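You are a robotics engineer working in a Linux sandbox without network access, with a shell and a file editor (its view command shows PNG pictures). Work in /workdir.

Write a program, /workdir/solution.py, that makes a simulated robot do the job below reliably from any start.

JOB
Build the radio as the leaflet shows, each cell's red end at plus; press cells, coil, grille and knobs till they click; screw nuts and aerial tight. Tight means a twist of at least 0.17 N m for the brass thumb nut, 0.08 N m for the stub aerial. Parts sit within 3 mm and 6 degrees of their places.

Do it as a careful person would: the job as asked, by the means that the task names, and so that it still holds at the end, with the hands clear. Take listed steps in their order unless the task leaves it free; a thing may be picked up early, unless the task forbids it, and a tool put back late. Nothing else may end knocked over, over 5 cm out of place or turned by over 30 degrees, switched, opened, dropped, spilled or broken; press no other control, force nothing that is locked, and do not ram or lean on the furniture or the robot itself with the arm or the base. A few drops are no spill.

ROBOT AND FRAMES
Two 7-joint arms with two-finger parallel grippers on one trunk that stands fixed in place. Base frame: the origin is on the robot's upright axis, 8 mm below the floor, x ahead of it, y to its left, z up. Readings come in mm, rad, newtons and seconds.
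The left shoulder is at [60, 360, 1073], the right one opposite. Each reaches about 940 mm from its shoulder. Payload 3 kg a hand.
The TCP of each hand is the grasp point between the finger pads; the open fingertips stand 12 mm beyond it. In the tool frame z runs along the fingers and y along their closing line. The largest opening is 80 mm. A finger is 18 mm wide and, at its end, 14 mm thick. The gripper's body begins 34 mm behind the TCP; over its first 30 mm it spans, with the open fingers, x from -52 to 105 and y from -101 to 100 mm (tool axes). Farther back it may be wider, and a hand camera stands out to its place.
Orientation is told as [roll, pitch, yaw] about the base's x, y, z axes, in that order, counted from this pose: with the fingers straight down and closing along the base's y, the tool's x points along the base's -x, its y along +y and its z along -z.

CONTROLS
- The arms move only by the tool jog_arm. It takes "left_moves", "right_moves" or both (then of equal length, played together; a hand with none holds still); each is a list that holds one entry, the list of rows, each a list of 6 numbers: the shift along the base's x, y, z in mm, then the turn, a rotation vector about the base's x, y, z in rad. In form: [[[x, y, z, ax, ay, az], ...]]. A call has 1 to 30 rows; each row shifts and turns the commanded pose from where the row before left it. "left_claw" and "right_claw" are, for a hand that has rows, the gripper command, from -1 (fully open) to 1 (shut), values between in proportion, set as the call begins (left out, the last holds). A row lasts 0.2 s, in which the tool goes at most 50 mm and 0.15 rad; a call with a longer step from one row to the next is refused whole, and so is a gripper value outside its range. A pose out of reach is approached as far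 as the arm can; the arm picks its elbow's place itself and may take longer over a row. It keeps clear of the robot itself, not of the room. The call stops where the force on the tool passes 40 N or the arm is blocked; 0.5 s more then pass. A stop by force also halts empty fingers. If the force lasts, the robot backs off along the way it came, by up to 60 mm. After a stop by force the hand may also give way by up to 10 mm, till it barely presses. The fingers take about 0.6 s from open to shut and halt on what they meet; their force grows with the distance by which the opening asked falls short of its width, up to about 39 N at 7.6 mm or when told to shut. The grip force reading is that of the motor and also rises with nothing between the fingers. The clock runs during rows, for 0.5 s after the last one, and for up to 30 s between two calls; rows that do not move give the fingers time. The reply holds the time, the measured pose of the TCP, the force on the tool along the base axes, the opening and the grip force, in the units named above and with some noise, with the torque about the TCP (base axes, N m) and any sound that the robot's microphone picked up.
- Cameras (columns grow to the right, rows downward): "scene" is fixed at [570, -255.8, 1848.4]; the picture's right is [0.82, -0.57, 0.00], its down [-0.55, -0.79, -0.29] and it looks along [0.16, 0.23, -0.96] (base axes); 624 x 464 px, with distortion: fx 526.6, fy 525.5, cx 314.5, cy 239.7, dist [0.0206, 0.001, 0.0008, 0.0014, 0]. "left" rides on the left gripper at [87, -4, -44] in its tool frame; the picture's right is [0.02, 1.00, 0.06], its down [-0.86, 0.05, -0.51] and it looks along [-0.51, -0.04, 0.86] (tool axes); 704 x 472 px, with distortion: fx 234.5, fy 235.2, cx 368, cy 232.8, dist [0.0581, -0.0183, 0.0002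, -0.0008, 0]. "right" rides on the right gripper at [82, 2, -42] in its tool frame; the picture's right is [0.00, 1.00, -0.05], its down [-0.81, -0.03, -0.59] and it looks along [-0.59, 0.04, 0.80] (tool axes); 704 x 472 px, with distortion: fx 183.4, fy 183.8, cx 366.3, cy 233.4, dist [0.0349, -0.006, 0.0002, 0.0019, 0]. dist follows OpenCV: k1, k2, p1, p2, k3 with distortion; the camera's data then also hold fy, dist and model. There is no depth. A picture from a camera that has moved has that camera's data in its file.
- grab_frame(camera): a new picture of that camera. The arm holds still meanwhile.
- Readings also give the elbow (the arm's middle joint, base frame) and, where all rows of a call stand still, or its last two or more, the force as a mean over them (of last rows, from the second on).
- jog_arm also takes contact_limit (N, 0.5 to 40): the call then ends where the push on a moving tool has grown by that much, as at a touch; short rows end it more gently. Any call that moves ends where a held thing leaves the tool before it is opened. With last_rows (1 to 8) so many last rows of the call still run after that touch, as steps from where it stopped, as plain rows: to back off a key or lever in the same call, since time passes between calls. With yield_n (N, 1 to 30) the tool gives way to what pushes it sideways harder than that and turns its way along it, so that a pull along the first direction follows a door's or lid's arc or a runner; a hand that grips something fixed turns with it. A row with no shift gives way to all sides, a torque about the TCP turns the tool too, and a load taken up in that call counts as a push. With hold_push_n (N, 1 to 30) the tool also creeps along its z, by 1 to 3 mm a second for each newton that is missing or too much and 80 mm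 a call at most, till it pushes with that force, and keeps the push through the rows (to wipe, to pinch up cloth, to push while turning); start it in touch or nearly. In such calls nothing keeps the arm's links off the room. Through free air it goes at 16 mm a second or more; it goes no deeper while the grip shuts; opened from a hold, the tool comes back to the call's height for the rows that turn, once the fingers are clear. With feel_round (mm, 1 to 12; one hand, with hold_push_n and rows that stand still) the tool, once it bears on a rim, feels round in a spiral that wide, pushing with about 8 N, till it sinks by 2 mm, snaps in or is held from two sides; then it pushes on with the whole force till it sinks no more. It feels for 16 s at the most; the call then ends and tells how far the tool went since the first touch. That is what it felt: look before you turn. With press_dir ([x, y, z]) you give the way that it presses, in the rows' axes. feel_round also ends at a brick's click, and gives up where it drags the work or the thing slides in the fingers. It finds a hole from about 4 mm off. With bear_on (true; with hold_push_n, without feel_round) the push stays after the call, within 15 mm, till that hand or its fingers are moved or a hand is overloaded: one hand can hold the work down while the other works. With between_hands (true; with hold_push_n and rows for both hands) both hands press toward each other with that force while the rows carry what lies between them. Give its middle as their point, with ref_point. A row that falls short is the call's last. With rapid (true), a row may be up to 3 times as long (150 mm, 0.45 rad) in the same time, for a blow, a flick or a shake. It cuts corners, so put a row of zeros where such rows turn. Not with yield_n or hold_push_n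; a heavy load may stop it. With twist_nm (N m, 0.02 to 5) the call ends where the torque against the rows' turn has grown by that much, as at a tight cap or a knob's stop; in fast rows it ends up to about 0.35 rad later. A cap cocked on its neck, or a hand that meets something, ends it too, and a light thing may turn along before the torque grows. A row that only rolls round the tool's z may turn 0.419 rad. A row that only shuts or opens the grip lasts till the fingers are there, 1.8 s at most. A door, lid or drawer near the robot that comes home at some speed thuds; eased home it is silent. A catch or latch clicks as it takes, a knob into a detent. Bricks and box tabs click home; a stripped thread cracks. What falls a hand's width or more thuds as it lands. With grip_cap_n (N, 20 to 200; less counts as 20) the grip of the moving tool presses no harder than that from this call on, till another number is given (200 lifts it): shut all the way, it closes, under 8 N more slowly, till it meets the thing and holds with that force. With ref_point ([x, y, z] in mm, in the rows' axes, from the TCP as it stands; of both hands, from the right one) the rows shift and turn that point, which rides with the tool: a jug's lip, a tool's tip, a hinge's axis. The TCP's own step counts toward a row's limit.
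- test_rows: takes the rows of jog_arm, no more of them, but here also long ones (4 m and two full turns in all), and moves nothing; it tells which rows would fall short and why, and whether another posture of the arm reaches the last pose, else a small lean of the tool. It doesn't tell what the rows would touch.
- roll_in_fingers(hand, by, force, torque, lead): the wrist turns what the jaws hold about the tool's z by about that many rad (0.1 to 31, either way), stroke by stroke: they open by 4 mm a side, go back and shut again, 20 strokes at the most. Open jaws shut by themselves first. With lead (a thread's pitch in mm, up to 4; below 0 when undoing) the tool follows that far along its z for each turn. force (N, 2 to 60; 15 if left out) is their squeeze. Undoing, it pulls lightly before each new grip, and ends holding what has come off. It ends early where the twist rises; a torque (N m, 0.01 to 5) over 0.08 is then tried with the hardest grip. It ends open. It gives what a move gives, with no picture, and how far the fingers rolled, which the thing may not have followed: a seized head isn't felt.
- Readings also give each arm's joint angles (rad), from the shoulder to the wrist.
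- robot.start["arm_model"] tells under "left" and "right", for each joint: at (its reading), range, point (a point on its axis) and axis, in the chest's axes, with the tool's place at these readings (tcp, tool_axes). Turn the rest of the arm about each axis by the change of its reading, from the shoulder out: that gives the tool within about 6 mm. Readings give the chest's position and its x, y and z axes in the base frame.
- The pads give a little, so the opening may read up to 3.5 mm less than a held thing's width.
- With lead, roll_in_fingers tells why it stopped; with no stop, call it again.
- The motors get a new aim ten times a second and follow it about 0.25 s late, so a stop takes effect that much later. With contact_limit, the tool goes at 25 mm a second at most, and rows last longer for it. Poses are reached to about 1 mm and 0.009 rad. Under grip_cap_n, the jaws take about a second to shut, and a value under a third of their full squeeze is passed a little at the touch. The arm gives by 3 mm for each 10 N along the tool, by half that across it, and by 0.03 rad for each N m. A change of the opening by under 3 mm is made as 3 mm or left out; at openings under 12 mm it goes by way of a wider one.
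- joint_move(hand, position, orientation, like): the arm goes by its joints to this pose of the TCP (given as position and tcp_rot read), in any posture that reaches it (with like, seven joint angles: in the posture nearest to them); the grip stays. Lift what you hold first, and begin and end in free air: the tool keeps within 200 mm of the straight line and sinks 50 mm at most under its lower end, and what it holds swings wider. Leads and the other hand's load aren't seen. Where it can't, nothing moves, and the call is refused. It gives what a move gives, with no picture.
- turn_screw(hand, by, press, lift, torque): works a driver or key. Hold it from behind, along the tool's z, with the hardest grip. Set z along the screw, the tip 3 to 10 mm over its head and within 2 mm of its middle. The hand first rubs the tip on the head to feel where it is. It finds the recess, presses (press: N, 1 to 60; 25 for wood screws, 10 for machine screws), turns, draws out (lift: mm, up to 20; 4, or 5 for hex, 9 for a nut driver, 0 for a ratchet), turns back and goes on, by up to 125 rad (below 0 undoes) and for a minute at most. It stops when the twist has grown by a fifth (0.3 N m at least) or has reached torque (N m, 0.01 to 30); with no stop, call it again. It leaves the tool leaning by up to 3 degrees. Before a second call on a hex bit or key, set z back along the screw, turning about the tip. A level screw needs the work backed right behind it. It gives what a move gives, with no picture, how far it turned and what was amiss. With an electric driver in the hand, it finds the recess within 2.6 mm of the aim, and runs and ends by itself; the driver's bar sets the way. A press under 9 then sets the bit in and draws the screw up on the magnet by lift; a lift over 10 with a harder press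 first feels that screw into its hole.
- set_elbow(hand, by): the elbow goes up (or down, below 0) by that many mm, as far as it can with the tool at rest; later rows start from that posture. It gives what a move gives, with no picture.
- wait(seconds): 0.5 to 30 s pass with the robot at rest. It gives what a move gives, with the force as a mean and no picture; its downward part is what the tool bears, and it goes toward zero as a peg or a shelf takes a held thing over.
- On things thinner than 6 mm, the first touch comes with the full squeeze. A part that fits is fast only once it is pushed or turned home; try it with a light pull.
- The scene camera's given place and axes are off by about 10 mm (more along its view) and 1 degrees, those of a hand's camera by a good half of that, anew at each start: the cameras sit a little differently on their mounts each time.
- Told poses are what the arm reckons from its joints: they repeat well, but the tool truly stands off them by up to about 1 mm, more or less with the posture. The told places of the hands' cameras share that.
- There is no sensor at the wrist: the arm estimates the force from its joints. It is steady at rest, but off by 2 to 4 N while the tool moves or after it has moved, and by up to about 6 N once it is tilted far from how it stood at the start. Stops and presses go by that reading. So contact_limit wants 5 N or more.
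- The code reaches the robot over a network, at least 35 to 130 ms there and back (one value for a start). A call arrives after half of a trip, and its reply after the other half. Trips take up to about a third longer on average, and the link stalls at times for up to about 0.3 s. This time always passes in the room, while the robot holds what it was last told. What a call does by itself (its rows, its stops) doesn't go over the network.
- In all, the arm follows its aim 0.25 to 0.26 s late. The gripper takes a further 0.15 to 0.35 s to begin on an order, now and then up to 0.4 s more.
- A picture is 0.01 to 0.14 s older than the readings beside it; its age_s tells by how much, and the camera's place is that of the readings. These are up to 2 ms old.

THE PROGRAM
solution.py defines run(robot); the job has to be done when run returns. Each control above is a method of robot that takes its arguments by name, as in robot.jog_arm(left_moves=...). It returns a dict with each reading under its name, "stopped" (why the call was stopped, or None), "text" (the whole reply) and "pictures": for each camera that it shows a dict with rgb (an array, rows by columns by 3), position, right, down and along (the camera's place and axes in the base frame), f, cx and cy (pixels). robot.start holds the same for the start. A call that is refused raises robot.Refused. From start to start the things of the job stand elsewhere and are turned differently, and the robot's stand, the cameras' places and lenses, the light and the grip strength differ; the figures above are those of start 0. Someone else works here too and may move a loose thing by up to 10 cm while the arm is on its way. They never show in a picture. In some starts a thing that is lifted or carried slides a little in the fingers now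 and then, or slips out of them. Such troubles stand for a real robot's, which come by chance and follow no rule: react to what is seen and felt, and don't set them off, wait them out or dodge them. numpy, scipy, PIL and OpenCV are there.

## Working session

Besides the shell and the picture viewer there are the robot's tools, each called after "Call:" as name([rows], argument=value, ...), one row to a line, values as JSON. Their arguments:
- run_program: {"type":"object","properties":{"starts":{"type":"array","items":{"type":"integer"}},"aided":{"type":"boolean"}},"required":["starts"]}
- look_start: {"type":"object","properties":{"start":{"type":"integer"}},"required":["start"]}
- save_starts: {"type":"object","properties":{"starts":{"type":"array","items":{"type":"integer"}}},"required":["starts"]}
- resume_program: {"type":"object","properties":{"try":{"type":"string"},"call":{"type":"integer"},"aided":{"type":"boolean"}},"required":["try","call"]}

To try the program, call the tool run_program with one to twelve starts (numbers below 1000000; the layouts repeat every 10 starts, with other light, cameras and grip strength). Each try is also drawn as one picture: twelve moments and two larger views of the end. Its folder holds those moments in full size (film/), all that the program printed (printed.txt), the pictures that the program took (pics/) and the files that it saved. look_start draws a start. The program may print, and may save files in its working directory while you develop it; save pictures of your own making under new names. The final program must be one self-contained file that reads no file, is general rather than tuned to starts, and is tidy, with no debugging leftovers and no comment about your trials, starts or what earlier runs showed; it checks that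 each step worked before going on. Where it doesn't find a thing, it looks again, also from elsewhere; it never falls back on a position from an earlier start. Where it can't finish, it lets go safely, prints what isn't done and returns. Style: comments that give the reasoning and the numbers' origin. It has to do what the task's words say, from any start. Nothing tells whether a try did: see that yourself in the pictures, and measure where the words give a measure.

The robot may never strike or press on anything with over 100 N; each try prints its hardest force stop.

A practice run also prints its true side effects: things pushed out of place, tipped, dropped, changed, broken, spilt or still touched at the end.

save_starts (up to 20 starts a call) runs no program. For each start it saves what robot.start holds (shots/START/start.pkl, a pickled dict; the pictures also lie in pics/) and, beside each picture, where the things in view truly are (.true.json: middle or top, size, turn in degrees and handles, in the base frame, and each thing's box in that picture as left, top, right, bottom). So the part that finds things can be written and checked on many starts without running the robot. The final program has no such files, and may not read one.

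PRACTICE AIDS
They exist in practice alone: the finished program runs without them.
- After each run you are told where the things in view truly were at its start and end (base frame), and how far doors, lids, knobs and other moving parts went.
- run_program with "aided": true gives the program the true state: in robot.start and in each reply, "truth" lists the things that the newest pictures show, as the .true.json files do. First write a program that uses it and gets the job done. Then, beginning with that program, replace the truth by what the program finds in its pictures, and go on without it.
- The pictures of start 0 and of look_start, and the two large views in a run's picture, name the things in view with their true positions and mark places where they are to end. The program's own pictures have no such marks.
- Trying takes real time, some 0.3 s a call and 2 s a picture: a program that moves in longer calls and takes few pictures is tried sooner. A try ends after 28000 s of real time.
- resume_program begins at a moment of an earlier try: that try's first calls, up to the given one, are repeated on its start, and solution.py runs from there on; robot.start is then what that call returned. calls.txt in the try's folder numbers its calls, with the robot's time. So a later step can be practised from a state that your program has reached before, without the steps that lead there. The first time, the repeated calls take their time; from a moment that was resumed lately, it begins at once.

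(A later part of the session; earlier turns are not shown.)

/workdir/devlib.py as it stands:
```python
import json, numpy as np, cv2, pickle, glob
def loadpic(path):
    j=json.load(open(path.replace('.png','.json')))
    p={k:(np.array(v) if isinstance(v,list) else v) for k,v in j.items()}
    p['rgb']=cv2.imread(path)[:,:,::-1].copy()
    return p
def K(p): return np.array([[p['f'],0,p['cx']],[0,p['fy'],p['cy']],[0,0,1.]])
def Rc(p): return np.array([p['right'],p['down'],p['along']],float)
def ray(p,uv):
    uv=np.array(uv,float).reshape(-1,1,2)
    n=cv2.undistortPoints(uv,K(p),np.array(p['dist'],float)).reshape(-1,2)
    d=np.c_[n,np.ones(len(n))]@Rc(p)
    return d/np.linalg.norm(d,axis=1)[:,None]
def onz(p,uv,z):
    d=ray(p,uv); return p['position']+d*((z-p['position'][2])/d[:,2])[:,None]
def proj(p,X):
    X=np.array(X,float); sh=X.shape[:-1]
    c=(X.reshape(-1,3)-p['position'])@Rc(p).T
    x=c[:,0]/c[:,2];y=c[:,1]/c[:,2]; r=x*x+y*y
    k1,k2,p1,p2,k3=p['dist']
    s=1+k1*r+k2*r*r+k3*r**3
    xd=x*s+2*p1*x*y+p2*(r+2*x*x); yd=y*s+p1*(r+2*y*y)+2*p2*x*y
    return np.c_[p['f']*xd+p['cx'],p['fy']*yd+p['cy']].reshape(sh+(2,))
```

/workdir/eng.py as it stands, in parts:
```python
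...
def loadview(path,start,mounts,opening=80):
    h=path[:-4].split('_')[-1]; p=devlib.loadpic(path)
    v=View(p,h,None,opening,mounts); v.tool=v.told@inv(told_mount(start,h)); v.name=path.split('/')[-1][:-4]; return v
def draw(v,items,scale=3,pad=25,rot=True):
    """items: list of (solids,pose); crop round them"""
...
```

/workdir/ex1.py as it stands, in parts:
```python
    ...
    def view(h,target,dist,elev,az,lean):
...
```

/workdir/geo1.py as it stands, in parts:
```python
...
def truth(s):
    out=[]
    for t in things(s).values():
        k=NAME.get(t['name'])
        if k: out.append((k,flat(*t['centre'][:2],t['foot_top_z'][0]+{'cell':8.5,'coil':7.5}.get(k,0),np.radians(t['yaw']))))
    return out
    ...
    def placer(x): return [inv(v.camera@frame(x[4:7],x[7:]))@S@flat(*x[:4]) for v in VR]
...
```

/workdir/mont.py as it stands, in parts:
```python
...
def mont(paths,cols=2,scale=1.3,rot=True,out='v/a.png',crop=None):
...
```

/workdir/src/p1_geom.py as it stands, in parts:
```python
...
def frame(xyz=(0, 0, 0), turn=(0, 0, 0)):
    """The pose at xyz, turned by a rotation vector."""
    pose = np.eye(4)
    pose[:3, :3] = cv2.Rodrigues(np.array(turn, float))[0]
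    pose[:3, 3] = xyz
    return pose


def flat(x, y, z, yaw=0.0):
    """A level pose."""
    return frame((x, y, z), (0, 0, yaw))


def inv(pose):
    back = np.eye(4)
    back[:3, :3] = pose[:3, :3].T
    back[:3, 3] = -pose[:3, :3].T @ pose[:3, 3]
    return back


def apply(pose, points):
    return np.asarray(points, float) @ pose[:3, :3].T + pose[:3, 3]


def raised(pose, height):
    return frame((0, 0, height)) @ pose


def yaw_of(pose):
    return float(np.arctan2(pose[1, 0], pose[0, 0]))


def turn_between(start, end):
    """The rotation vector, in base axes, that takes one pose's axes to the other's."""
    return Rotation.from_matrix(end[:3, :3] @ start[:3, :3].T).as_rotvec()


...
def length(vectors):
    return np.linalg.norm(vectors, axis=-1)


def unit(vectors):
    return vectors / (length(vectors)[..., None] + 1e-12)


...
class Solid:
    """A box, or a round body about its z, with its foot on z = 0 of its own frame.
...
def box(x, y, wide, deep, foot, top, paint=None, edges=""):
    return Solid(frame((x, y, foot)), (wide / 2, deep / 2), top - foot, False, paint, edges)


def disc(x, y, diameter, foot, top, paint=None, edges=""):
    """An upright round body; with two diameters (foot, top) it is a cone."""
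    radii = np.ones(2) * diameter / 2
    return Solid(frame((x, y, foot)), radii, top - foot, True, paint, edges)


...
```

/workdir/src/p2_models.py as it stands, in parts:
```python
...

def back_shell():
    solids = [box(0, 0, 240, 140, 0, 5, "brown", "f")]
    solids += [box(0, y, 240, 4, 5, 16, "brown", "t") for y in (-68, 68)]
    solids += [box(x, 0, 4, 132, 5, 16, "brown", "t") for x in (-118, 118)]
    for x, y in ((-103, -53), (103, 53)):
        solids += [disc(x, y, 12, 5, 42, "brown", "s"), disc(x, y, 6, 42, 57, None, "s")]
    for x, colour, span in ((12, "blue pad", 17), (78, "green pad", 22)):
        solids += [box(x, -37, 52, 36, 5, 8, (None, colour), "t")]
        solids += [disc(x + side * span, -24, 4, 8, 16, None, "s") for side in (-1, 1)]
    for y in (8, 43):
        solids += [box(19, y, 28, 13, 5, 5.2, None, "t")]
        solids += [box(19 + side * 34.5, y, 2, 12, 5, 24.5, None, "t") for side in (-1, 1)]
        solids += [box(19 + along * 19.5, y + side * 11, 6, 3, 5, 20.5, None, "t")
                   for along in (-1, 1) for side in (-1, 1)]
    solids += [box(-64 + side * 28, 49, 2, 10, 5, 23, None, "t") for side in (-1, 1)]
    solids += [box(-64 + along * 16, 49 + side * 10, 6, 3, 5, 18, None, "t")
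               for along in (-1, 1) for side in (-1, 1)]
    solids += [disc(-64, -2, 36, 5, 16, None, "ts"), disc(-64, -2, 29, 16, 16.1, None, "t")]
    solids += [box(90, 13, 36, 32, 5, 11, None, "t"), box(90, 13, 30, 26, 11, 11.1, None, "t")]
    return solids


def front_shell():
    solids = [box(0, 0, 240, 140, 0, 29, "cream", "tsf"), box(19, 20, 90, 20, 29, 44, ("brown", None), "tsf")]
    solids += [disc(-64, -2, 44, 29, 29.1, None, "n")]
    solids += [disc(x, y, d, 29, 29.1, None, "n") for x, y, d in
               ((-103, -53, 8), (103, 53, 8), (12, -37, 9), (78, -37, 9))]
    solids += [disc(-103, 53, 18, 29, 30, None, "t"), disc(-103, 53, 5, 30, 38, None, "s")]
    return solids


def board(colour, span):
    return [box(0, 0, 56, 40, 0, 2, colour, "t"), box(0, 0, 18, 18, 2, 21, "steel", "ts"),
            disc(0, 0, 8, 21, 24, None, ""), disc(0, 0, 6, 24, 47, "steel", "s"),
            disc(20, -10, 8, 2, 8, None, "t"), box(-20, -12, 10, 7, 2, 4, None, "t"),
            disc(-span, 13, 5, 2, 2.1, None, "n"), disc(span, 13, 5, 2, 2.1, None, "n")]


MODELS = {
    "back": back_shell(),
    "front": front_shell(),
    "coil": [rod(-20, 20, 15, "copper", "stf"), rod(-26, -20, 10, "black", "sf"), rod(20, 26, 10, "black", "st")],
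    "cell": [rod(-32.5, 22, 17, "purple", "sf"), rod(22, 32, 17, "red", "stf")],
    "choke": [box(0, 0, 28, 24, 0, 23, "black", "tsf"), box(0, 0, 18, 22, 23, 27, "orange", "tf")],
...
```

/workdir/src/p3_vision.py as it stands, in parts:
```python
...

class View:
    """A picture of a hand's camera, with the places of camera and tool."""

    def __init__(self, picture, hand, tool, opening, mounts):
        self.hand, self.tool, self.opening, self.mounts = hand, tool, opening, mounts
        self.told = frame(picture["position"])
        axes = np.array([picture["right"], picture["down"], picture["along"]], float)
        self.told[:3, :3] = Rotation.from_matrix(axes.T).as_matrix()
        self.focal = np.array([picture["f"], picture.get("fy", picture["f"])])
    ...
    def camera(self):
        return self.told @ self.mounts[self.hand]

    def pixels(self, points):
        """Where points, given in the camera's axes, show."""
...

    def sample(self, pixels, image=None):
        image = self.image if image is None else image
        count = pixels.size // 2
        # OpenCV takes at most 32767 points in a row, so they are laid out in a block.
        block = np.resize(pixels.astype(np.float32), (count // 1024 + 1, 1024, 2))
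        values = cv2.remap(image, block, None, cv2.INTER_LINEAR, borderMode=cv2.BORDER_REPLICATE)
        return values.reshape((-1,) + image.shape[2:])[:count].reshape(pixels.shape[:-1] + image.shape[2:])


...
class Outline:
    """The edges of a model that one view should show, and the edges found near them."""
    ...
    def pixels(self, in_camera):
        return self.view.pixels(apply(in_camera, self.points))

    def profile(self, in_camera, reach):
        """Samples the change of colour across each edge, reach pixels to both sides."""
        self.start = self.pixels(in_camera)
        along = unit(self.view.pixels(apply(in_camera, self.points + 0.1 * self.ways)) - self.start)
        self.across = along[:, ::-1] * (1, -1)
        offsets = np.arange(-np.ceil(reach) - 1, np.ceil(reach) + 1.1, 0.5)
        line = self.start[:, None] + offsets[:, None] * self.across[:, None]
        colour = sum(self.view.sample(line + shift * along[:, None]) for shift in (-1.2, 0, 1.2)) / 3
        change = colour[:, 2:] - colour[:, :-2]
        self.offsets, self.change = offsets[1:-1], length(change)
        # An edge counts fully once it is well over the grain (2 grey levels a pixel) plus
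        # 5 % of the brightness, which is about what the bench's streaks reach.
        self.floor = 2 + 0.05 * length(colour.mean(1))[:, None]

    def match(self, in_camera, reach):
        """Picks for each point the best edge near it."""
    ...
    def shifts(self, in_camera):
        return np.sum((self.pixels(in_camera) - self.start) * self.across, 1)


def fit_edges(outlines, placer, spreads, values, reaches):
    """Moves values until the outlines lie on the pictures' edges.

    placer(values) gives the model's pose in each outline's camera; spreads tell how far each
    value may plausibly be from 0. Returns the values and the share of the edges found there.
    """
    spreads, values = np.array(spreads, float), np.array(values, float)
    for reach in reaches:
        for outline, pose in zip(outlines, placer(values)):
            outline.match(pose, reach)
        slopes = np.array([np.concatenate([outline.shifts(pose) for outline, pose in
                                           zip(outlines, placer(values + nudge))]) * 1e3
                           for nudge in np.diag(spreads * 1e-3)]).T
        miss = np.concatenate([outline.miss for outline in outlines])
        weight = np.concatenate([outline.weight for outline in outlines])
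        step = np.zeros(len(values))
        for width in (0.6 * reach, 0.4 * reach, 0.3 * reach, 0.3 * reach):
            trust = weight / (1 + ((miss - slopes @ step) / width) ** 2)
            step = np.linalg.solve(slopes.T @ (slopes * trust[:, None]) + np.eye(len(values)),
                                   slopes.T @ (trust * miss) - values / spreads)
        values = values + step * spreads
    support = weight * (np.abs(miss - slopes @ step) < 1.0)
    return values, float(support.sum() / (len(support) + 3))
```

```bash
cd /workdir; grep -v skip runs/007_start20020/printed.txt | head -36 | cut -c1-100 | paste - - ; cat > geo2.py <<'E'
from eng import *; from geo1 import truth; from mont import mont
import pickle,sys
START=20020
mounts={'right':np.eye(4),'left':np.eye(4)}
V=[loadview(p,START,mounts) for p in sorted(glob.glob('runs/007_start20020/pics/*.png'))[3:]]
T=truth(START); S=T[0][1]
def near(v,p,d=260,cos=.75):
    c=apply(inv(v.camera),p[:3,3]); return length(c)<d and c[2]/length(c)>cos
def grid_init(v,solids,pose,R=14):
    o=Outline(v,solids,pose); c=inv(v.camera)@pose; o.profile(c,R+8)
    G=o.change**2/(o.change**2+4*o.floor**2); best=[]
    for dx in np.arange(-R,R+1):
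        for dy in np.arange(-R,R+1):
            s=o.across@(dx,dy); i=np.clip(np.round((s-o.offsets[0])/.5).astype(int),0,len(o.offsets)-1)
            best.append((G[np.arange(len(i)),i].mean(),dx,dy))
    _,dx,dy=max(best); z=c[2,3]; return np.array([dx*z/v.focal[0],dy*z/v.focal[0],0])
def pnp(v,solids,pose,init=True):
    c0=inv(v.camera)@pose
    if init: c0=frame(grid_init(v,solids,pose))@c0
    x=np.zeros(6); pl=lambda x:[c0@frame(x[:3],x[3:])]
    for r in ((5,4,3),(2.5,2,1.5,1.5)):
        o=Outline(v,solids,v.camera@pl(x)[0]); x,s=fit_edges([o],pl,[5,5,5,.03,.03,.03],x,r)
    return pl(x)[0],s
if __name__=='__main__':
  from scipy.optimize import least_squares
  VS=[v for v in V if near(v,S,240,.85)]
  C=[pnp(v,MODELS['back'],S) for v in VS]
  def res(x):
    r=[]
    for v,(c,s) in zip(VS,C):
        m=x[6:12] if v.hand=='left' else x[12:]
        e=v.told@frame(m[:3],m[3:])@c; Sx=S@frame(x[:3],x[3:6])
        r+=list(e[:3,3]-Sx[:3,3])+list(turn_between(Sx,e)*150)
    return np.array(r)
  s=least_squares(res,np.zeros(18),loss='soft_l1'); print(np.round(s.x,4))
  for v,c,r in zip(VS,C,s.fun.reshape(-1,6)): print(v.name,round(c[1],2),np.round(r,2))
  pickle.dump(dict(left=frame(s.x[6:9],s.x[9:12]),right=frame(s.x[12:15],s.x[15:]),S=S@frame(s.x[:3],s.x[3:6])),open('cal20020.pkl','wb'))
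E
python3 geo2.py
```

```text
['back', 'choke', 'speaker', 'blue board', 'green board', 'front', 'coil', 'cell', 'cell', 'nut', 'n	right [753. -47. 876.] [-0.2 -0.3 -0.2]
right [755. -35. 876.] [-0.   0.2  0. ]	right [705.  -6. 897.] [ 0.6  0.2 -0.3]
right [790. -77. 827.] [0.6 0.1 0.1]	right [ 756. -130.  827.] [0.1 0.2 0.3]
right [774. -36. 827.] [0.9 0.8 0.3]	right [713. -57. 825.] [ 0.5 -0.2  0.8]
right [782.  -2. 825.] [ 0.5 -0.2  0.5]	right [ 693. -219.  834.] [0.5 0.5 0.8]
right [ 661. -211.  816.] [0.6 0.1 0.5]	right [ 658. -237.  816.] [ 1.2 -0.5  0.3]
right [ 622. -235.  820.] [ 0.9 -0.6 -0.3]	right [ 863. -332.  917.] [ 0.1 -0.   0.7]
right [ 923. -275.  887.] [ 0.8 -0.2  0.8]	right [ 870. -385.  879.] [ 0.5 -0.4  1.2]
right [ 880. -361.  900.] [ 0.7 -0.4  1. ]	right [ 870. -298.  900.] [ 0.6 -0.6  0.6]
right [ 824. -313.  862.] [ 0.5 -0.5  1.1]	right [ 670. -179.  834.] [ 0.9 -1.   1.5]
right [ 637. -174.  816.] [ 0.6 -1.   0.8]	right [ 635. -199.  816.] [ 1.3 -1.8  1.2]
right [ 600. -200.  820.] [ 0.3 -1.5  0.8]	right [ 635. -290.  834.] [ 0.4 -1.7  0.6]
right [ 604. -279.  816.] [ 1.1 -1.6 -0.2]	right [ 598. -304.  816.] [ 0.5 -1.2  0.6]
right [ 563. -299.  820.] [ 1.1 -0.7  0.6]	right [ 807. -273.  834.] [ 1.2 -0.2  0.1]
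right [ 776. -262.  816.] [ 2.1 -0.6  0.8]	right [ 770. -287.  816.] [2.1 0.1 0.3]
right [ 735. -282.  820.] [ 1.3 -0.1 -0. ]	right [ 699. -376.  854.] [ 1.8 -0.6 -0.2]
right [ 669. -361.  836.] [ 2.1  0.2 -0.5]	right [ 660. -384.  836.] [ 2.  -0.7 -0.8]
right [ 626. -375.  840.] [ 2.  -0.2 -1.1]	left [752. -37. 875.] [ 0.4 -0.3  0.1]
[-6.0000e-02 -6.3230e-01 -4.3850e+00  1.4000e-03  1.1000e-03  6.1000e-03
 -2.1898e+00  2.2321e+00 -4.7900e-01  3.7000e-03  6.2000e-03  3.0000e-04
  9.8860e-01 -3.7366e+00  6.9020e-01 -5.8000e-03  1.7000e-03  4.1000e-03]
004_right 0.45 [-0.03 -0.24 -0.93  0.19 -2.69  0.51]
008_right 0.63 [ 2.7   2.04 -2.32 -0.13  1.85 -0.36]
011_right 0.4 [-1.   -3.39  1.47  0.25 -0.42 -0.51]
015_right 0.41 [ 0.49  3.01  1.23 -0.19  1.8  -0.02]
018_right 0.46 [-0.37 -0.32 -1.19 -0.45 -4.28  1.03]
022_right 0.43 [-0.58 -1.71  0.56 -0.37  0.43 -0.13]
026_right 0.39 [-0.37 -0.4  -0.71 -0.27 -2.54  0.37]
029_right 0.48 [ 2.91 -0.09  1.51 -1.02 -0.39 -0.96]
127_left 0.56 [-0.41  0.4  -0.34  0.1   0.06  0.25]
131_left 0.6 [-0.16  0.    0.43  1.06  2.48 -0.09]
135_left 0.6 [-0.64  0.11  0.23  1.58  0.04 -0.29]
141_left 0.49 [ 1.01 -0.16 -0.38 -0.05  0.09  0.19]
145_left 0.52 [-0.02  0.85  0.07 -0.01  0.34  0.05]
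```

```bash
cd /workdir; cat > t.py <<'E'
from geo2 import *
VS=[v for v in V if near(v,S,240,.85)]
ims=[]
for v in (VS[0],VS[1],VS[2],VS[4]):
    c,s=pnp(v,MODELS['back'],S); ims.append(draw(v,[(MODELS['back'],v.camera@c)],750,10)[:560])
mont(ims,2,1,rot=False)
E
python3 t.py
```

```text
(no output)
```

View /workdir/v/a.png

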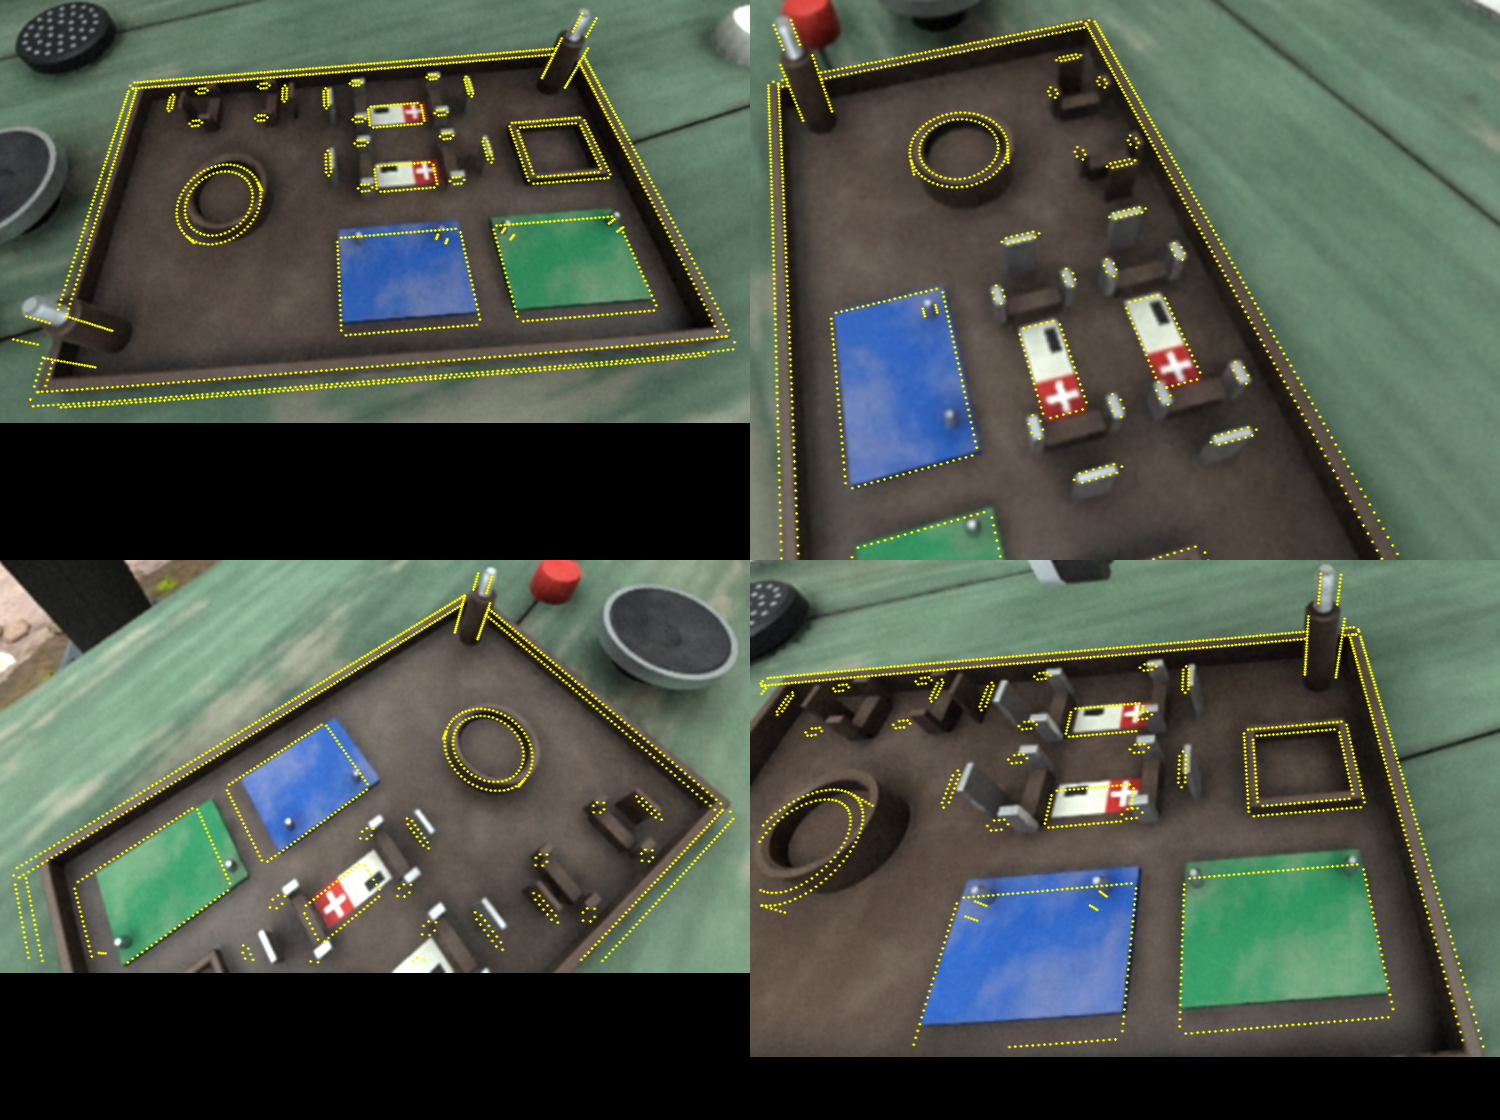

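```bash
cd /workdir; python3 - <<'E'
s=open('src/p3_vision.py').read()
s=s.replace('''    def sample(self, pixels, image=None):''','''    @functools.cached_property
    def edge_maps(self):
        """For 8 directions, how clearly an edge runs across it within a pixel of each place."""
        smooth = cv2.GaussianBlur(self.image, (0, 0), 0.6)
        dx, dy = (cv2.Sobel(smooth, cv2.CV_32F, *order) / 8 for order in ((1, 0), (0, 1)))
        xx, xy, yy = (np.einsum("ijk,ijk->ij", a, b) for a, b in ((dx, dx), (dx, dy), (dy, dy)))
        total = xx + yy + edge_floor(length(cv2.blur(smooth, (7, 7)))) ** 2
        maps = []
        for angle in np.arange(8) * np.pi / 8:
            c, s = float(np.cos(angle)), float(np.sin(angle))
            clear = ((c * c * xx + 2 * c * s * xy + s * s * yy) / total) ** 2
            maps.append(cv2.GaussianBlur((255 * clear).astype(np.uint8), (0, 0), 0.8))
        return np.array(maps)

    def sample(self, pixels, image=None):''')
s=s.replace('''        # An edge counts fully once it is well over the grain (2 grey levels a pixel) plus
        # 5 % of the brightness, which is about what the bench's streaks reach.
        self.floor = 2 + 0.05 * length(colour.mean(1))[:, None]
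''','''        self.floor = edge_floor(length(colour.mean(1)))[:, None]
''')
s=s.replace('''class View:''','''def edge_floor(brightness):
    """The change per pixel that an edge must pass: the grain plus the streaks of the bench."""
    return 2 + 0.03 * brightness


class View:''')
s=s.replace('''    def profile(self, in_camera, reach):
        """Samples the change of colour across each edge, reach pixels to both sides."""
        self.start = self.pixels(in_camera)
        along = unit(self.view.pixels(apply(in_camera, self.points + 0.1 * self.ways)) - self.start)
        self.across = along[:, ::-1] * (1, -1)
''','''    def lay(self, in_camera):
        self.start = self.pixels(in_camera)
        self.along = unit(self.view.pixels(apply(in_camera, self.points + 0.1 * self.ways)) - self.start)
        self.across = self.along[:, ::-1] * (1, -1)

    def profile(self, in_camera, reach):
        """Samples the change of colour across each edge, reach pixels to both sides."""
        self.lay(in_camera)
''').replace("shift * along[:, None]","shift * self.along[:, None]")
s=s.replace('''def fit_edges(''','''def seek_edges(outlines, placer, ranges, values):
    """Tries a grid of values, each within its range, for the best agreement of edges.

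    Over so short a way the pixels move about in proportion to the values.
    """
    values, free = np.array(values, float), np.flatnonzero(ranges)
    nudged = [placer(values + np.eye(len(values))[i] * ranges[i] * 0.01) for i in free]
    slopes = []
    for index, (outline, pose) in enumerate(zip(outlines, placer(values))):
        outline.lay(pose)
        slopes.append(np.array([(outline.pixels(poses[index]) - outline.start) * 100 for poses in nudged]))
    # Grid steps of about 2 pixels, as wide as an edge shows in the maps.
    travel = np.sqrt(np.mean(np.sum(np.concatenate(slopes, 1) ** 2, 2), 1))
    counts = np.ceil(travel / 2)
    while np.prod(2 * counts + 1) > 60000:
        counts = np.ceil(counts * 0.9 - 0.5)
    grid = np.stack(np.meshgrid(*[np.linspace(-1, 1, int(2 * n + 1)) for n in counts]), -1).reshape(-1, len(free))
    score = np.zeros(len(grid))
    stride = 1 + sum(len(outline.points) for outline in outlines) // 350
    for outline, slope in zip(outlines, slopes):
        maps, (wide, high) = outline.view.edge_maps, outline.view.shape
        way = np.round(np.arctan2(outline.across[:, 1], outline.across[:, 0]) * 8 / np.pi).astype(int) % 8
        for i in range(0, len(way), stride):
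            x, y = (outline.start[i] + 0.5 + grid @ slope[:, i]).astype(int).T
            score += maps[way[i]][np.clip(y, 0, high - 1), np.clip(x, 0, wide - 1)]
    values[free] += grid[score.argmax()] * np.array(ranges)[free]
    return values


def fit_edges(''')
open('src/p3_vision.py','w').write(s)
s=open('src/p1_geom.py').read()
open('src/p1_geom.py','w').write('import functools\n'+s)
s=open('geo2.py').read()
s=s.replace('''    if init: c0=frame(grid_init(v,solids,pose))@c0
    x=np.zeros(6); pl=lambda x:[c0@frame(x[:3],x[3:])]
    for r in ((5,4,3),''','''    x=np.zeros(6); pl=lambda x:[c0@frame(x[:3],x[3:])]
    if init: c0=pl(seek_edges([Outline(v,solids,pose)],pl,[12,12,10,0,0,.02],x))[0]
    for r in ((4,3,3),''')
open('geo2.py','w').write(s)
E
time python3 geo2.py
```

```text
[-2.1220e-01 -4.8360e-01 -1.3752e+00 -6.6000e-03  5.0000e-04  1.3200e-02
 -2.7639e+00  4.8110e+00 -3.7120e+00  6.2000e-03  1.2100e-02 -7.0000e-03
  1.0542e+00 -3.0122e+00 -6.5701e+00 -6.3000e-03  1.0100e-02  7.0000e-04]
004_right 0.64 [-0.24  0.48  0.04  0.44  0.44 -0.12]
008_right 0.62 [ 1.78  0.7  -4.54 -2.1  -8.34 -0.23]
011_right 0.64 [ 0.47  0.19 -0.01  1.32  0.29  0.25]
015_right 0.63 [-0.42  0.45  0.32  0.14 -0.01 -0.03]
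018_right 0.65 [ 0.45  0.04 -0.07  0.57  0.94  0.1 ]
022_right 0.65 [-0.16 -0.51  0.36  0.56  0.68 -0.01]
026_right 0.57 [ 0.07  0.5   0.17 -0.21 -0.35  0.03]
029_right 0.67 [0.36 0.04 0.25 0.43 0.43 0.06]
127_left 0.61 [-0.3  -0.11  0.32  0.44  0.64  0.31]
131_left 0.55 [ 0.   -0.73 -0.07 -3.2  -1.14 -1.02]
135_left 0.54 [-0.88 -0.8  -3.95 -3.47 -0.15 -0.46]
141_left 0.52 [-0.57 -0.05  0.26 -0.5  -0.87  0.52]
145_left 0.62 [ 0.11 -0.31  0.5   0.38  0.01  0.33]
real	0m4.223s
user	0m4.112s
sys	0m0.319s
```

```bash
cd /workdir; cat > geo3.py <<'E'
from geo2 import *
import copy
def refine(solids,views,poses,iters=(3,2.5,2,1.5,1.5,1.2),vprior=(.4,.4,.4,.002,.002,.002),gprior=1.5,fix=(),obj=(2,2,.3,.001,.001,.02)):
    """views[i] sees object instance at poses[i] (shared identity by id)"""
    solids=[copy.deepcopy(s) for s in solids]; E=[s for s in solids if s.edges]; 
    inst={id(p):i for i,p in enumerate({id(p):p for p in poses}.values())}; nI=len(inst)
    nG=6*len(E); nV=6*len(views); x=np.zeros(nG+nV+6*nI)
    sp=np.r_[np.full(nG,gprior),np.tile(vprior,len(views)),np.tile(obj,nI)]
    for i,j in fix: sp[6*i+j]=1e-3
    def cam(i,x):
        d=x[nG+6*i:][:6]; o=x[nG+nV+6*inst[id(poses[i])]:][:6]
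        return inv(views[i].camera@frame(d[:3],d[3:]))@poses[i]@frame(o[:3],o[3:])
    for reach in iters:
        J=[];M=[];W=[]
        for i,v in enumerate(views):
            c=cam(i,x); o=Outline(v,solids,v.camera@c)
            if len(o.points)<5: continue
            o.match(c,reach); j=np.zeros((len(o.points),len(x)))
            for k in list(range(nG+6*i,nG+6*i+6))+list(range(nG+nV+6*inst[id(poses[i])],nG+nV+6*inst[id(poses[i])]+6)):
                y=x.copy(); y[k]+=1e-4; j[:,k]=o.shifts(cam(i,y))*1e4
            G=np.array([o.shifts(c@frame(np.eye(3)[a]*.01))*100 for a in range(3)]).T
            for k,s in enumerate(E):
                m=o.owner==k
                if not m.any(): continue
                l=apply(s.back,o.points[m]); b=l[:,2]/s.height; g=G[m]@s.pose[:3,:3]
                if s.is_round:
                    rad=np.sum(unit(l[:,:2])*g[:,:2],1); d0,d1=rad*(1-b),rad*b
                    if s.size[0]==s.size[1]: d0,d1=rad,0*rad
                else: d0,d1=l[:,0]/s.size[0]*g[:,0],l[:,1]/s.size[1]*g[:,1]
                j[m,6*k:6*k+6]=np.c_[g[:,0],g[:,1],g[:,2]*(1-b),g[:,2]*b,d0,d1]
            J.append(j);M.append(o.miss);W.append(o.weight)
        J=np.vstack(J)*sp;M=np.concatenate(M);W=np.concatenate(W); st=np.zeros(len(x))
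        for w in (.6,.4,.3,.3):
            t=W/(1+((M-J@st)/(w*reach))**2); H=J.T@(J*t[:,None])+np.eye(len(x)); st=np.linalg.solve(H,J.T@(t*M)-x/sp)
        d=st*sp; x+=d
        for k,s in enumerate(E):
            g=d[6*k:6*k+6]; same=s.is_round and s.size[0]==s.size[1]
            if s.height<.5: g[2]=g[3]
            n=Solid(s.pose@frame((g[0],g[1],g[2])),np.maximum(s.size+(g[4] if same else g[4:6]),.3),max(.05,s.height+g[3]-g[2]),s.is_round,s.paint,s.edges); s.__dict__=n.__dict__
    print('sup',round((W*(abs(M-J@st)<1)).mean(),2),'rms',round(np.sqrt(np.average(np.clip(M-J@st,-1,1)**2,weights=W)),2),'obj',np.round(x[nG+nV:],3))
    sd=np.sqrt(np.diag(np.linalg.inv(H)))*sp
    for k,s in enumerate(E):
        p=s.pose[:3,3]; ax=0 if abs(s.pose[0,2])>.5 else 2
        q=lambda v,j:(f'{v:.1f}' if sd[6*k+j]<.6 else f'({v:.1f})')
        print('  ',k,'round' if s.is_round else 'box',q(p[0] if ax==2 else p[2],0),q(p[1],1),'size',q(2*s.size[0],4),q(2*s.size[1],5),'z',q(p[ax],2),q(p[ax]+s.height,3))
    return solids,[cam(i,x) for i in range(len(views))]
cal=pickle.load(open('cal20020.pkl','rb')); mounts.update(left=cal['left'],right=cal['right'])
if __name__=='__main__':
    VS=[v for v in V if near(v,S,240,.85)]
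    S=flat(*cal['S'][:3,3],yaw_of(cal['S']))
    sol,C=refine(MODELS['back'],VS,[S]*len(VS),vprior=(.6,.6,.6,.003,.003,.003),fix=[(0,0),(0,1),(0,2),(0,4),(0,5)],obj=(2,2,2,.002,.002,.02))
    from scipy.optimize import least_squares
    def res(x):
        r=[]
        for v,c in zip(VS,C):
            m=x[6:12] if v.hand=='left' else x[12:]
            e=v.told@frame(m[:3],m[3:])@c; Sx=S@frame(x[:3],x[3:6])
            r+=list(e[:3,3]-Sx[:3,3])+list(turn_between(Sx,e)*150)
        return np.array(r)
    s=least_squares(res,np.zeros(18),loss='soft_l1'); print(np.round(s.x,4),s.fun.reshape(-1,6).std(0),(S@frame(s.x[:3]))[:3,3])
    pickle.dump(dict(left=frame(s.x[6:9],s.x[9:12]),right=frame(s.x[12:15],s.x[15:]),S=S@frame(s.x[:3],s.x[3:6])),open('cal20020.pkl','wb'))
E
python3 geo3.py >/dev/null; python3 geo3.py
```

```text
sup 0.84 rms 0.39 obj [ 0.092  0.174 -0.124 -0.001  0.001 -0.   ]
   0 box -0.0 0.0 size 240.0 140.0 z 0.0 (5.0)
   1 box -0.4 -68.3 size 239.8 3.4 z (5.0) 14.9
   2 box -0.6 68.0 size 240.2 3.7 z (5.0) 14.5
   3 box -118.3 0.6 size 3.8 129.6 z (5.0) 15.0
   4 box 117.9 0.3 size 3.4 131.1 z (5.0) 14.5
   5 round -102.3 -52.4 size 11.9 (11.9) z (5.0) (42.0)
   6 round -103.1 -52.4 size 5.2 (5.2) z (42.0) (57.0)
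   7 round 101.8 51.8 size 12.0 (12.0) z (5.0) (42.0)
   8 round 102.4 50.9 size 3.3 (3.3) z (42.0) (57.0)
   9 box 11.7 -36.3 size 51.8 35.8 z (5.0) 7.0
   10 round -5.5 -24.3 size 4.1 (4.1) z (8.0) (16.0)
   11 round 28.5 -24.2 size 3.9 (3.9) z (8.0) (16.0)
   12 box 77.7 -36.3 size 51.8 35.7 z (5.0) 7.0
   13 round 55.6 -24.2 size 3.9 (3.9) z (8.0) (16.0)
   14 round 99.7 -24.2 size 1.8 (1.8) z (8.0) (16.0)
   15 box (19.0) (8.0) size (28.0) (13.0) z (5.0) (5.2)
   16 box -15.9 7.7 size 0.6 9.8 z (5.0) 23.5
   17 box 54.1 7.7 size 2.0 9.9 z (5.0) 23.6
   18 box 0.1 -3.2 size 5.9 2.8 z (5.0) 19.9
   19 box 0.1 18.6 size 6.0 3.0 z (5.0) 19.9
   20 box 39.2 -3.1 size 5.8 2.9 z (5.0) 19.9
   21 box 39.2 18.6 size 5.9 3.0 z (5.0) 19.9
   22 box (19.0) (43.0) size (28.0) (13.0) z (5.0) (5.2)
   23 box -15.9 42.7 size 0.6 9.9 z (5.0) 23.6
   24 box 54.1 42.7 size 2.2 10.0 z (5.0) 23.6
   25 box 0.1 31.8 size 6.0 3.0 z (5.0) 19.9
   26 box 0.2 53.7 size 6.2 3.1 z (5.0) 19.9
   27 box 39.1 31.8 size 6.0 3.1 z (5.0) 20.0
   28 box 39.2 53.7 size 6.1 3.2 z (5.0) 19.9
   29 box -91.4 49.6 size 0.6 9.8 z (5.0) 22.4
   30 box -35.7 49.0 size 0.6 8.9 z (5.0) 22.1
   31 box -78.3 40.1 size 6.1 2.9 z (5.0) 18.8
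   32 box -78.2 59.7 size 5.9 2.9 z (5.0) 18.9
   33 box -46.6 38.9 size 4.3 0.6 z (5.0) 18.3
   34 box -46.9 59.7 size 5.9 2.9 z (5.0) 19.0
   35 round -62.5 -1.8 size 32.3 (32.3) z (5.0) 16.7
   36 round -62.3 -0.3 size 29.6 (29.6) z (16.8) 16.9
   37 box 89.9 11.7 size 35.2 31.0 z (5.0) 10.7
   38 box 89.5 12.7 size 30.1 28.5 z (11.0) 11.1
[ 3.7800e-02  1.0110e-01 -2.1480e-01 -1.7000e-03  1.4000e-03 -6.0000e-04
 -2.0849e+00  5.1136e+00 -3.8611e+00  6.0000e-03  8.3000e-03  7.0000e-04
  1.2460e+00 -2.9942e+00 -6.9922e+00 -8.7000e-03  8.2000e-03  4.5000e-03] [0.2128185  0.14678328 0.18087178 0.0923398  0.08213376 0.08390517] [746.52049465 -39.73376335 737.53320878]
```

```bash
cd /workdir; python3 - <<'E'
s=open('src/p2_models.py').read()
a=s.index('def back_shell');b=s.index('def board')
s=s[:a]+'''def back_shell():
    solids = [box(0, 0, 240, 140, 0, 3.5, "brown", "f")]
    solids += [box(0, y, 240, 3.5, 3.5, 15, "brown", "t") for y in (-68.25, 68.25)]
    solids += [box(x, 0, 3.5, 133, 3.5, 15, "brown", "t") for x in (-118.25, 118.25)]
    for x, y in ((-102, -52), (102, 52)):
        solids += [disc(x, y, 12, 4, 42, "brown", "ts"), disc(x, y, 6, 42, 56, None, "ts")]
    for x, colour, span in ((12, "blue pad", 17), (78, "green pad", 22)):
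        solids += [box(x, -36, 52, 36, 4, 7, (None, colour), "t")]
        solids += [disc(x + side * span, -24, 4, 7, 14, None, "s") for side in (-1, 1)]
    for y in (8, 43):
        solids += [box(20, y, 29, 13, 4.2, 4.3, None, "t")]
        solids += [box(20 + side * 34.2, y, 2, 10, 4, 23.5, None, "t") for side in (-1, 1)]
        solids += [box(20 + along * 19.5, y + side * 11, 6, 3, 4, 20, None, "t")
                   for along in (-1, 1) for side in (-1, 1)]
    solids += [box(-62 + side * 27.7, 50, 2, 10, 4, 22, None, "t") for side in (-1, 1)]
    solids += [box(-62 + along * 15.7, 50 + side * 9.8, 6, 3, 4, 19, None, "t")
               for along in (-1, 1) for side in (-1, 1)]
    solids += [disc(-62, 0, 36, 4, 16, None, "ts"), disc(-62, 0, 30, 16, 16.1, None, "t")]
    solids += [box(90, 12, 36, 32, 4, 10.5, None, "t"), box(90, 12, 30, 26, 10.5, 10.6, None, "t")]
    return solids


def front_shell():
    solids = [box(0, 0, 240, 140, 0, 29, "cream", "tsf"), box(20, 20, 90, 20, 29, 44, ("brown", None), "tsf")]
    solids += [disc(-62, 0, 44, 29, 29.1, None, "n")]
    solids += [disc(x, y, d, 29, 29.1, None, "n") for x, y, d in
               ((-102, -52, 8), (102, 52, 8), (12, -36, 9), (78, -36, 9))]
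    solids += [disc(-102, 52, 18, 29, 30, None, "t"), disc(-102, 52, 5, 30, 38, None, "s")]
    return solids


'''+s[b:]
open('src/p2_models.py','w').write(s)
E
python3 geo3.py | awk '{printf "%s |", $0; if (NR%2==1) print ""}' | sed 's/  */ /g'
cat > geo4.py <<'E'
from geo3 import *
import sys
S=cal['S']; dz=S[2,3]-737; ims=[]
for kind in sys.argv[1:]:
    VS=[];PS=[]
    for k,p in T:
        if k!=kind: continue
        p=raised(p,dz); vs=[v for v in V if near(v,p,270 if k=='front' else 215,.72)]
        for v in vs: v.others=[(i,MODELS[kk],raised(pp,dz)) for i,(kk,pp) in enumerate(T) if length(pp[:2,3]-p[:2,3])>1]
        vs=[v for v in vs if len(Outline(v,MODELS[k],p).points)>20]
        pl=lambda x:[inv(v.camera)@p@flat(*x) for v in vs]
        x=seek_edges([Outline(v,MODELS[k],p) for v in vs],pl,[2,2,0,.02],np.zeros(4)); p=p@flat(*x)
        VS+=vs;PS+=[p]*len(vs)
    print(kind,len(VS))
    sol,C=refine(MODELS[kind],VS,PS,vprior=(.25,.25,.25,.001,.001,.001),obj=(1,1,.2,.001,.001,.02),fix=[(0,0),(0,1)])
    order=np.argsort([length(c[:3,3]) for c in C])[:4]
    ims+=[draw(VS[i],[(MODELS[kind],VS[i].camera@C[i])],300 if kind!='front' else 700,8) for i in order]
mont(ims,4 if len(sys.argv)>2 else 2,1,rot=False)
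E
python3 geo4.py front; cp v/a.png v/b.png; python3 geo4.py "blue board" "green board" choke speaker
```

```text
sup 0.83 rms 0.4 obj [-0.249 -0.128 0.336 -0.001 0.001 0. ] |
 0 box -0.0 -0.0 size 240.0 140.0 z 0.0 (3.5) | 1 box -0.1 -68.1 size 239.9 3.4 z (3.5) 14.5 |
 2 box -0.2 68.2 size 240.2 3.7 z (3.5) 14.2 | 3 box -118.1 -0.4 size 3.8 132.0 z (3.5) 14.6 |
 4 box 118.3 1.8 size 3.4 134.4 z (3.5) 14.1 | 5 round -102.1 -52.1 size 11.9 (11.9) z (4.0) 39.7 |
 6 round -102.1 -52.0 size 5.8 (5.8) z (42.0) 54.9 | 7 round 102.2 52.0 size 11.9 (11.9) z (4.0) 41.6 |
 8 round 101.8 52.1 size 5.8 (5.8) z (42.0) 55.0 | 9 box 12.0 -36.1 size 51.8 35.8 z (4.0) 6.6 |
 10 round -5.1 -24.1 size 4.1 (4.1) z (7.0) (14.0) | 11 round 28.9 -24.0 size 3.9 (3.9) z (7.0) (14.0) |
 12 box 78.0 -36.1 size 51.8 35.7 z (4.0) 6.6 | 13 round 56.0 -24.0 size 3.9 (3.9) z (7.0) (14.0) |
 14 round 99.9 -24.0 size 4.1 (4.1) z (7.0) (14.0) | 15 box (20.0) (8.0) size (29.0) (13.0) z (4.2) (4.3) |
 16 box -14.5 8.0 size 2.2 9.8 z (4.0) 23.1 | 17 box 54.4 7.9 size 2.0 9.9 z (4.0) 23.2 |
 18 box 0.5 -3.0 size 5.9 2.8 z (4.0) 19.6 | 19 box 0.4 18.9 size 6.0 3.0 z (4.0) 19.6 |
 20 box 39.5 -2.9 size 5.8 2.9 z (4.0) 19.5 | 21 box 39.5 18.8 size 5.9 3.0 z (4.0) 19.5 |
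 22 box (20.0) (43.0) size (29.0) (13.0) z (4.2) (4.3) | 23 box -14.4 43.0 size 2.3 9.9 z (4.0) 23.3 |
 24 box 54.4 43.0 size 2.2 10.0 z (4.0) 23.2 | 25 box 0.4 32.1 size 6.0 3.0 z (4.0) 19.6 |
 26 box 0.5 53.9 size 6.2 3.1 z (4.0) 19.5 | 27 box 39.5 32.0 size 6.0 3.1 z (4.0) 19.6 |
 28 box 39.5 53.9 size 6.1 3.2 z (4.0) 19.6 | 29 box -89.0 50.1 size 0.6 10.1 z (4.0) 21.8 |
 30 box -34.2 49.9 size 2.2 10.2 z (4.0) 21.8 | 31 box -77.8 40.2 size 6.1 2.9 z (4.0) 18.6 |
 32 box -77.8 59.9 size 5.9 2.9 z (4.0) 18.6 | 33 box -46.5 40.2 size 6.0 2.9 z (4.0) 18.6 |
 34 box -46.5 60.0 size 5.9 2.9 z (4.0) 18.7 | 35 round -61.3 -0.2 size 32.7 (32.7) z (4.0) 15.7 |
 36 round -62.0 -0.1 size 29.7 (29.7) z (16.4) 16.5 | 37 box 90.2 11.9 size 35.3 31.0 z (4.0) 10.3 |
 38 box 90.0 11.9 size 30.2 26.1 z (10.3) 10.4 |[-3.1610e-01 -2.2630e-01 4.3980e-01 -1.9000e-03 1.3000e-03 0.0000e+00 |
 -2.0143e+00 5.1579e+00 -3.9798e+00 6.0000e-03 8.1000e-03 4.0000e-04 | 1.2641e+00 -2.9508e+00 -7.0912e+00 -8.8000e-03 8.1000e-03 4.5000e-03] [0.21343746 0.14798023 0.1789643 0.09549919 0.10234792 0.08681836] [746.37453083 -39.373486 737.97297787] |
front 8
sup 0.91 rms 0.33 obj [-0.694  0.908 -0.192  0.     0.001  0.   ]
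   0 box -0.0 0.0 size 240.0 139.8 z -0.1 27.8
   1 box 20.2 20.1 size 89.6 19.9 z 27.7 42.9
   2 round -61.8 0.0 size 46.7 (46.7) z (27.8) 27.9
   3 round -101.9 -52.0 size 7.3 (7.3) z (27.8) 27.9
   4 round 102.1 52.0 size 7.2 (7.2) z (27.7) 27.8
   5 round 12.1 -36.0 size 9.3 (9.3) z (27.8) 27.9
   6 round 78.1 -35.9 size 9.2 (9.2) z (27.7) 27.8
   7 round -99.9 50.2 size 18.2 (18.2) z (28.5) 29.0
   8 round -101.0 51.4 size 4.6 (4.6) z (30.0) (38.0)
blue board 4
sup 0.83 rms 0.39 obj [-0.37   0.367 -0.038  0.    -0.     0.002]
   0 box -0.0 0.0 size 56.0 39.8 z (0.0) 1.1
   1 box 0.1 0.1 size 17.8 17.5 z (2.0) 20.6
   2 round 0.0 0.1 size 6.0 (6.0) z (24.0) (47.0)
   3 round 20.1 -11.1 size 8.1 (8.1) z (2.0) 8.3
   4 box -19.4 -12.4 size 11.0 6.6 z (2.0) 3.7
   5 round -17.0 (12.1) size 5.2 (5.2) z (1.6) 1.7
   6 round 17.2 12.0 size 5.0 (5.0) z (1.6) 1.7
green board 5
sup 0.76 rms 0.49 obj [-0.179  0.477 -0.025  0.     0.    -0.003]
   0 box 0.0 0.0 size 56.5 41.4 z (0.0) 0.9
   1 box -0.1 0.6 size 17.5 17.9 z (2.0) 20.6
   2 round -0.2 0.5 size 6.1 (6.1) z (24.0) (47.0)
   3 round 19.8 -10.5 size 8.1 (8.1) z (2.0) 8.4
   4 box -19.7 -13.0 size 10.3 8.2 z (2.0) 4.2
   5 round -22.0 (12.4) size 5.3 (5.3) z (1.9) (2.0)
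   6 round 21.8 (12.5) size 5.0 (5.0) z (1.5) (1.6)
choke 12
sup 0.74 rms 0.52 obj [-0.017 -0.539 -0.077 -0.    -0.     0.005]
   0 box -0.0 -0.0 size 27.4 23.4 z -0.9 22.2
   1 box -0.0 0.4 size 17.2 23.4 z 22.5 24.8
speaker 6
sup 0.87 rms 0.37 obj [ 0.448  0.357 -0.045 -0.     0.     0.   ]
   0 round 0.0 0.0 size 26.7 (26.7) z -0.3 (14.0)
   1 round 0.1 0.2 size 55.2 56.0 z 18.6 28.1
   2 round -0.0 0.1 size 50.4 (50.4) z (28.0) 28.1
```

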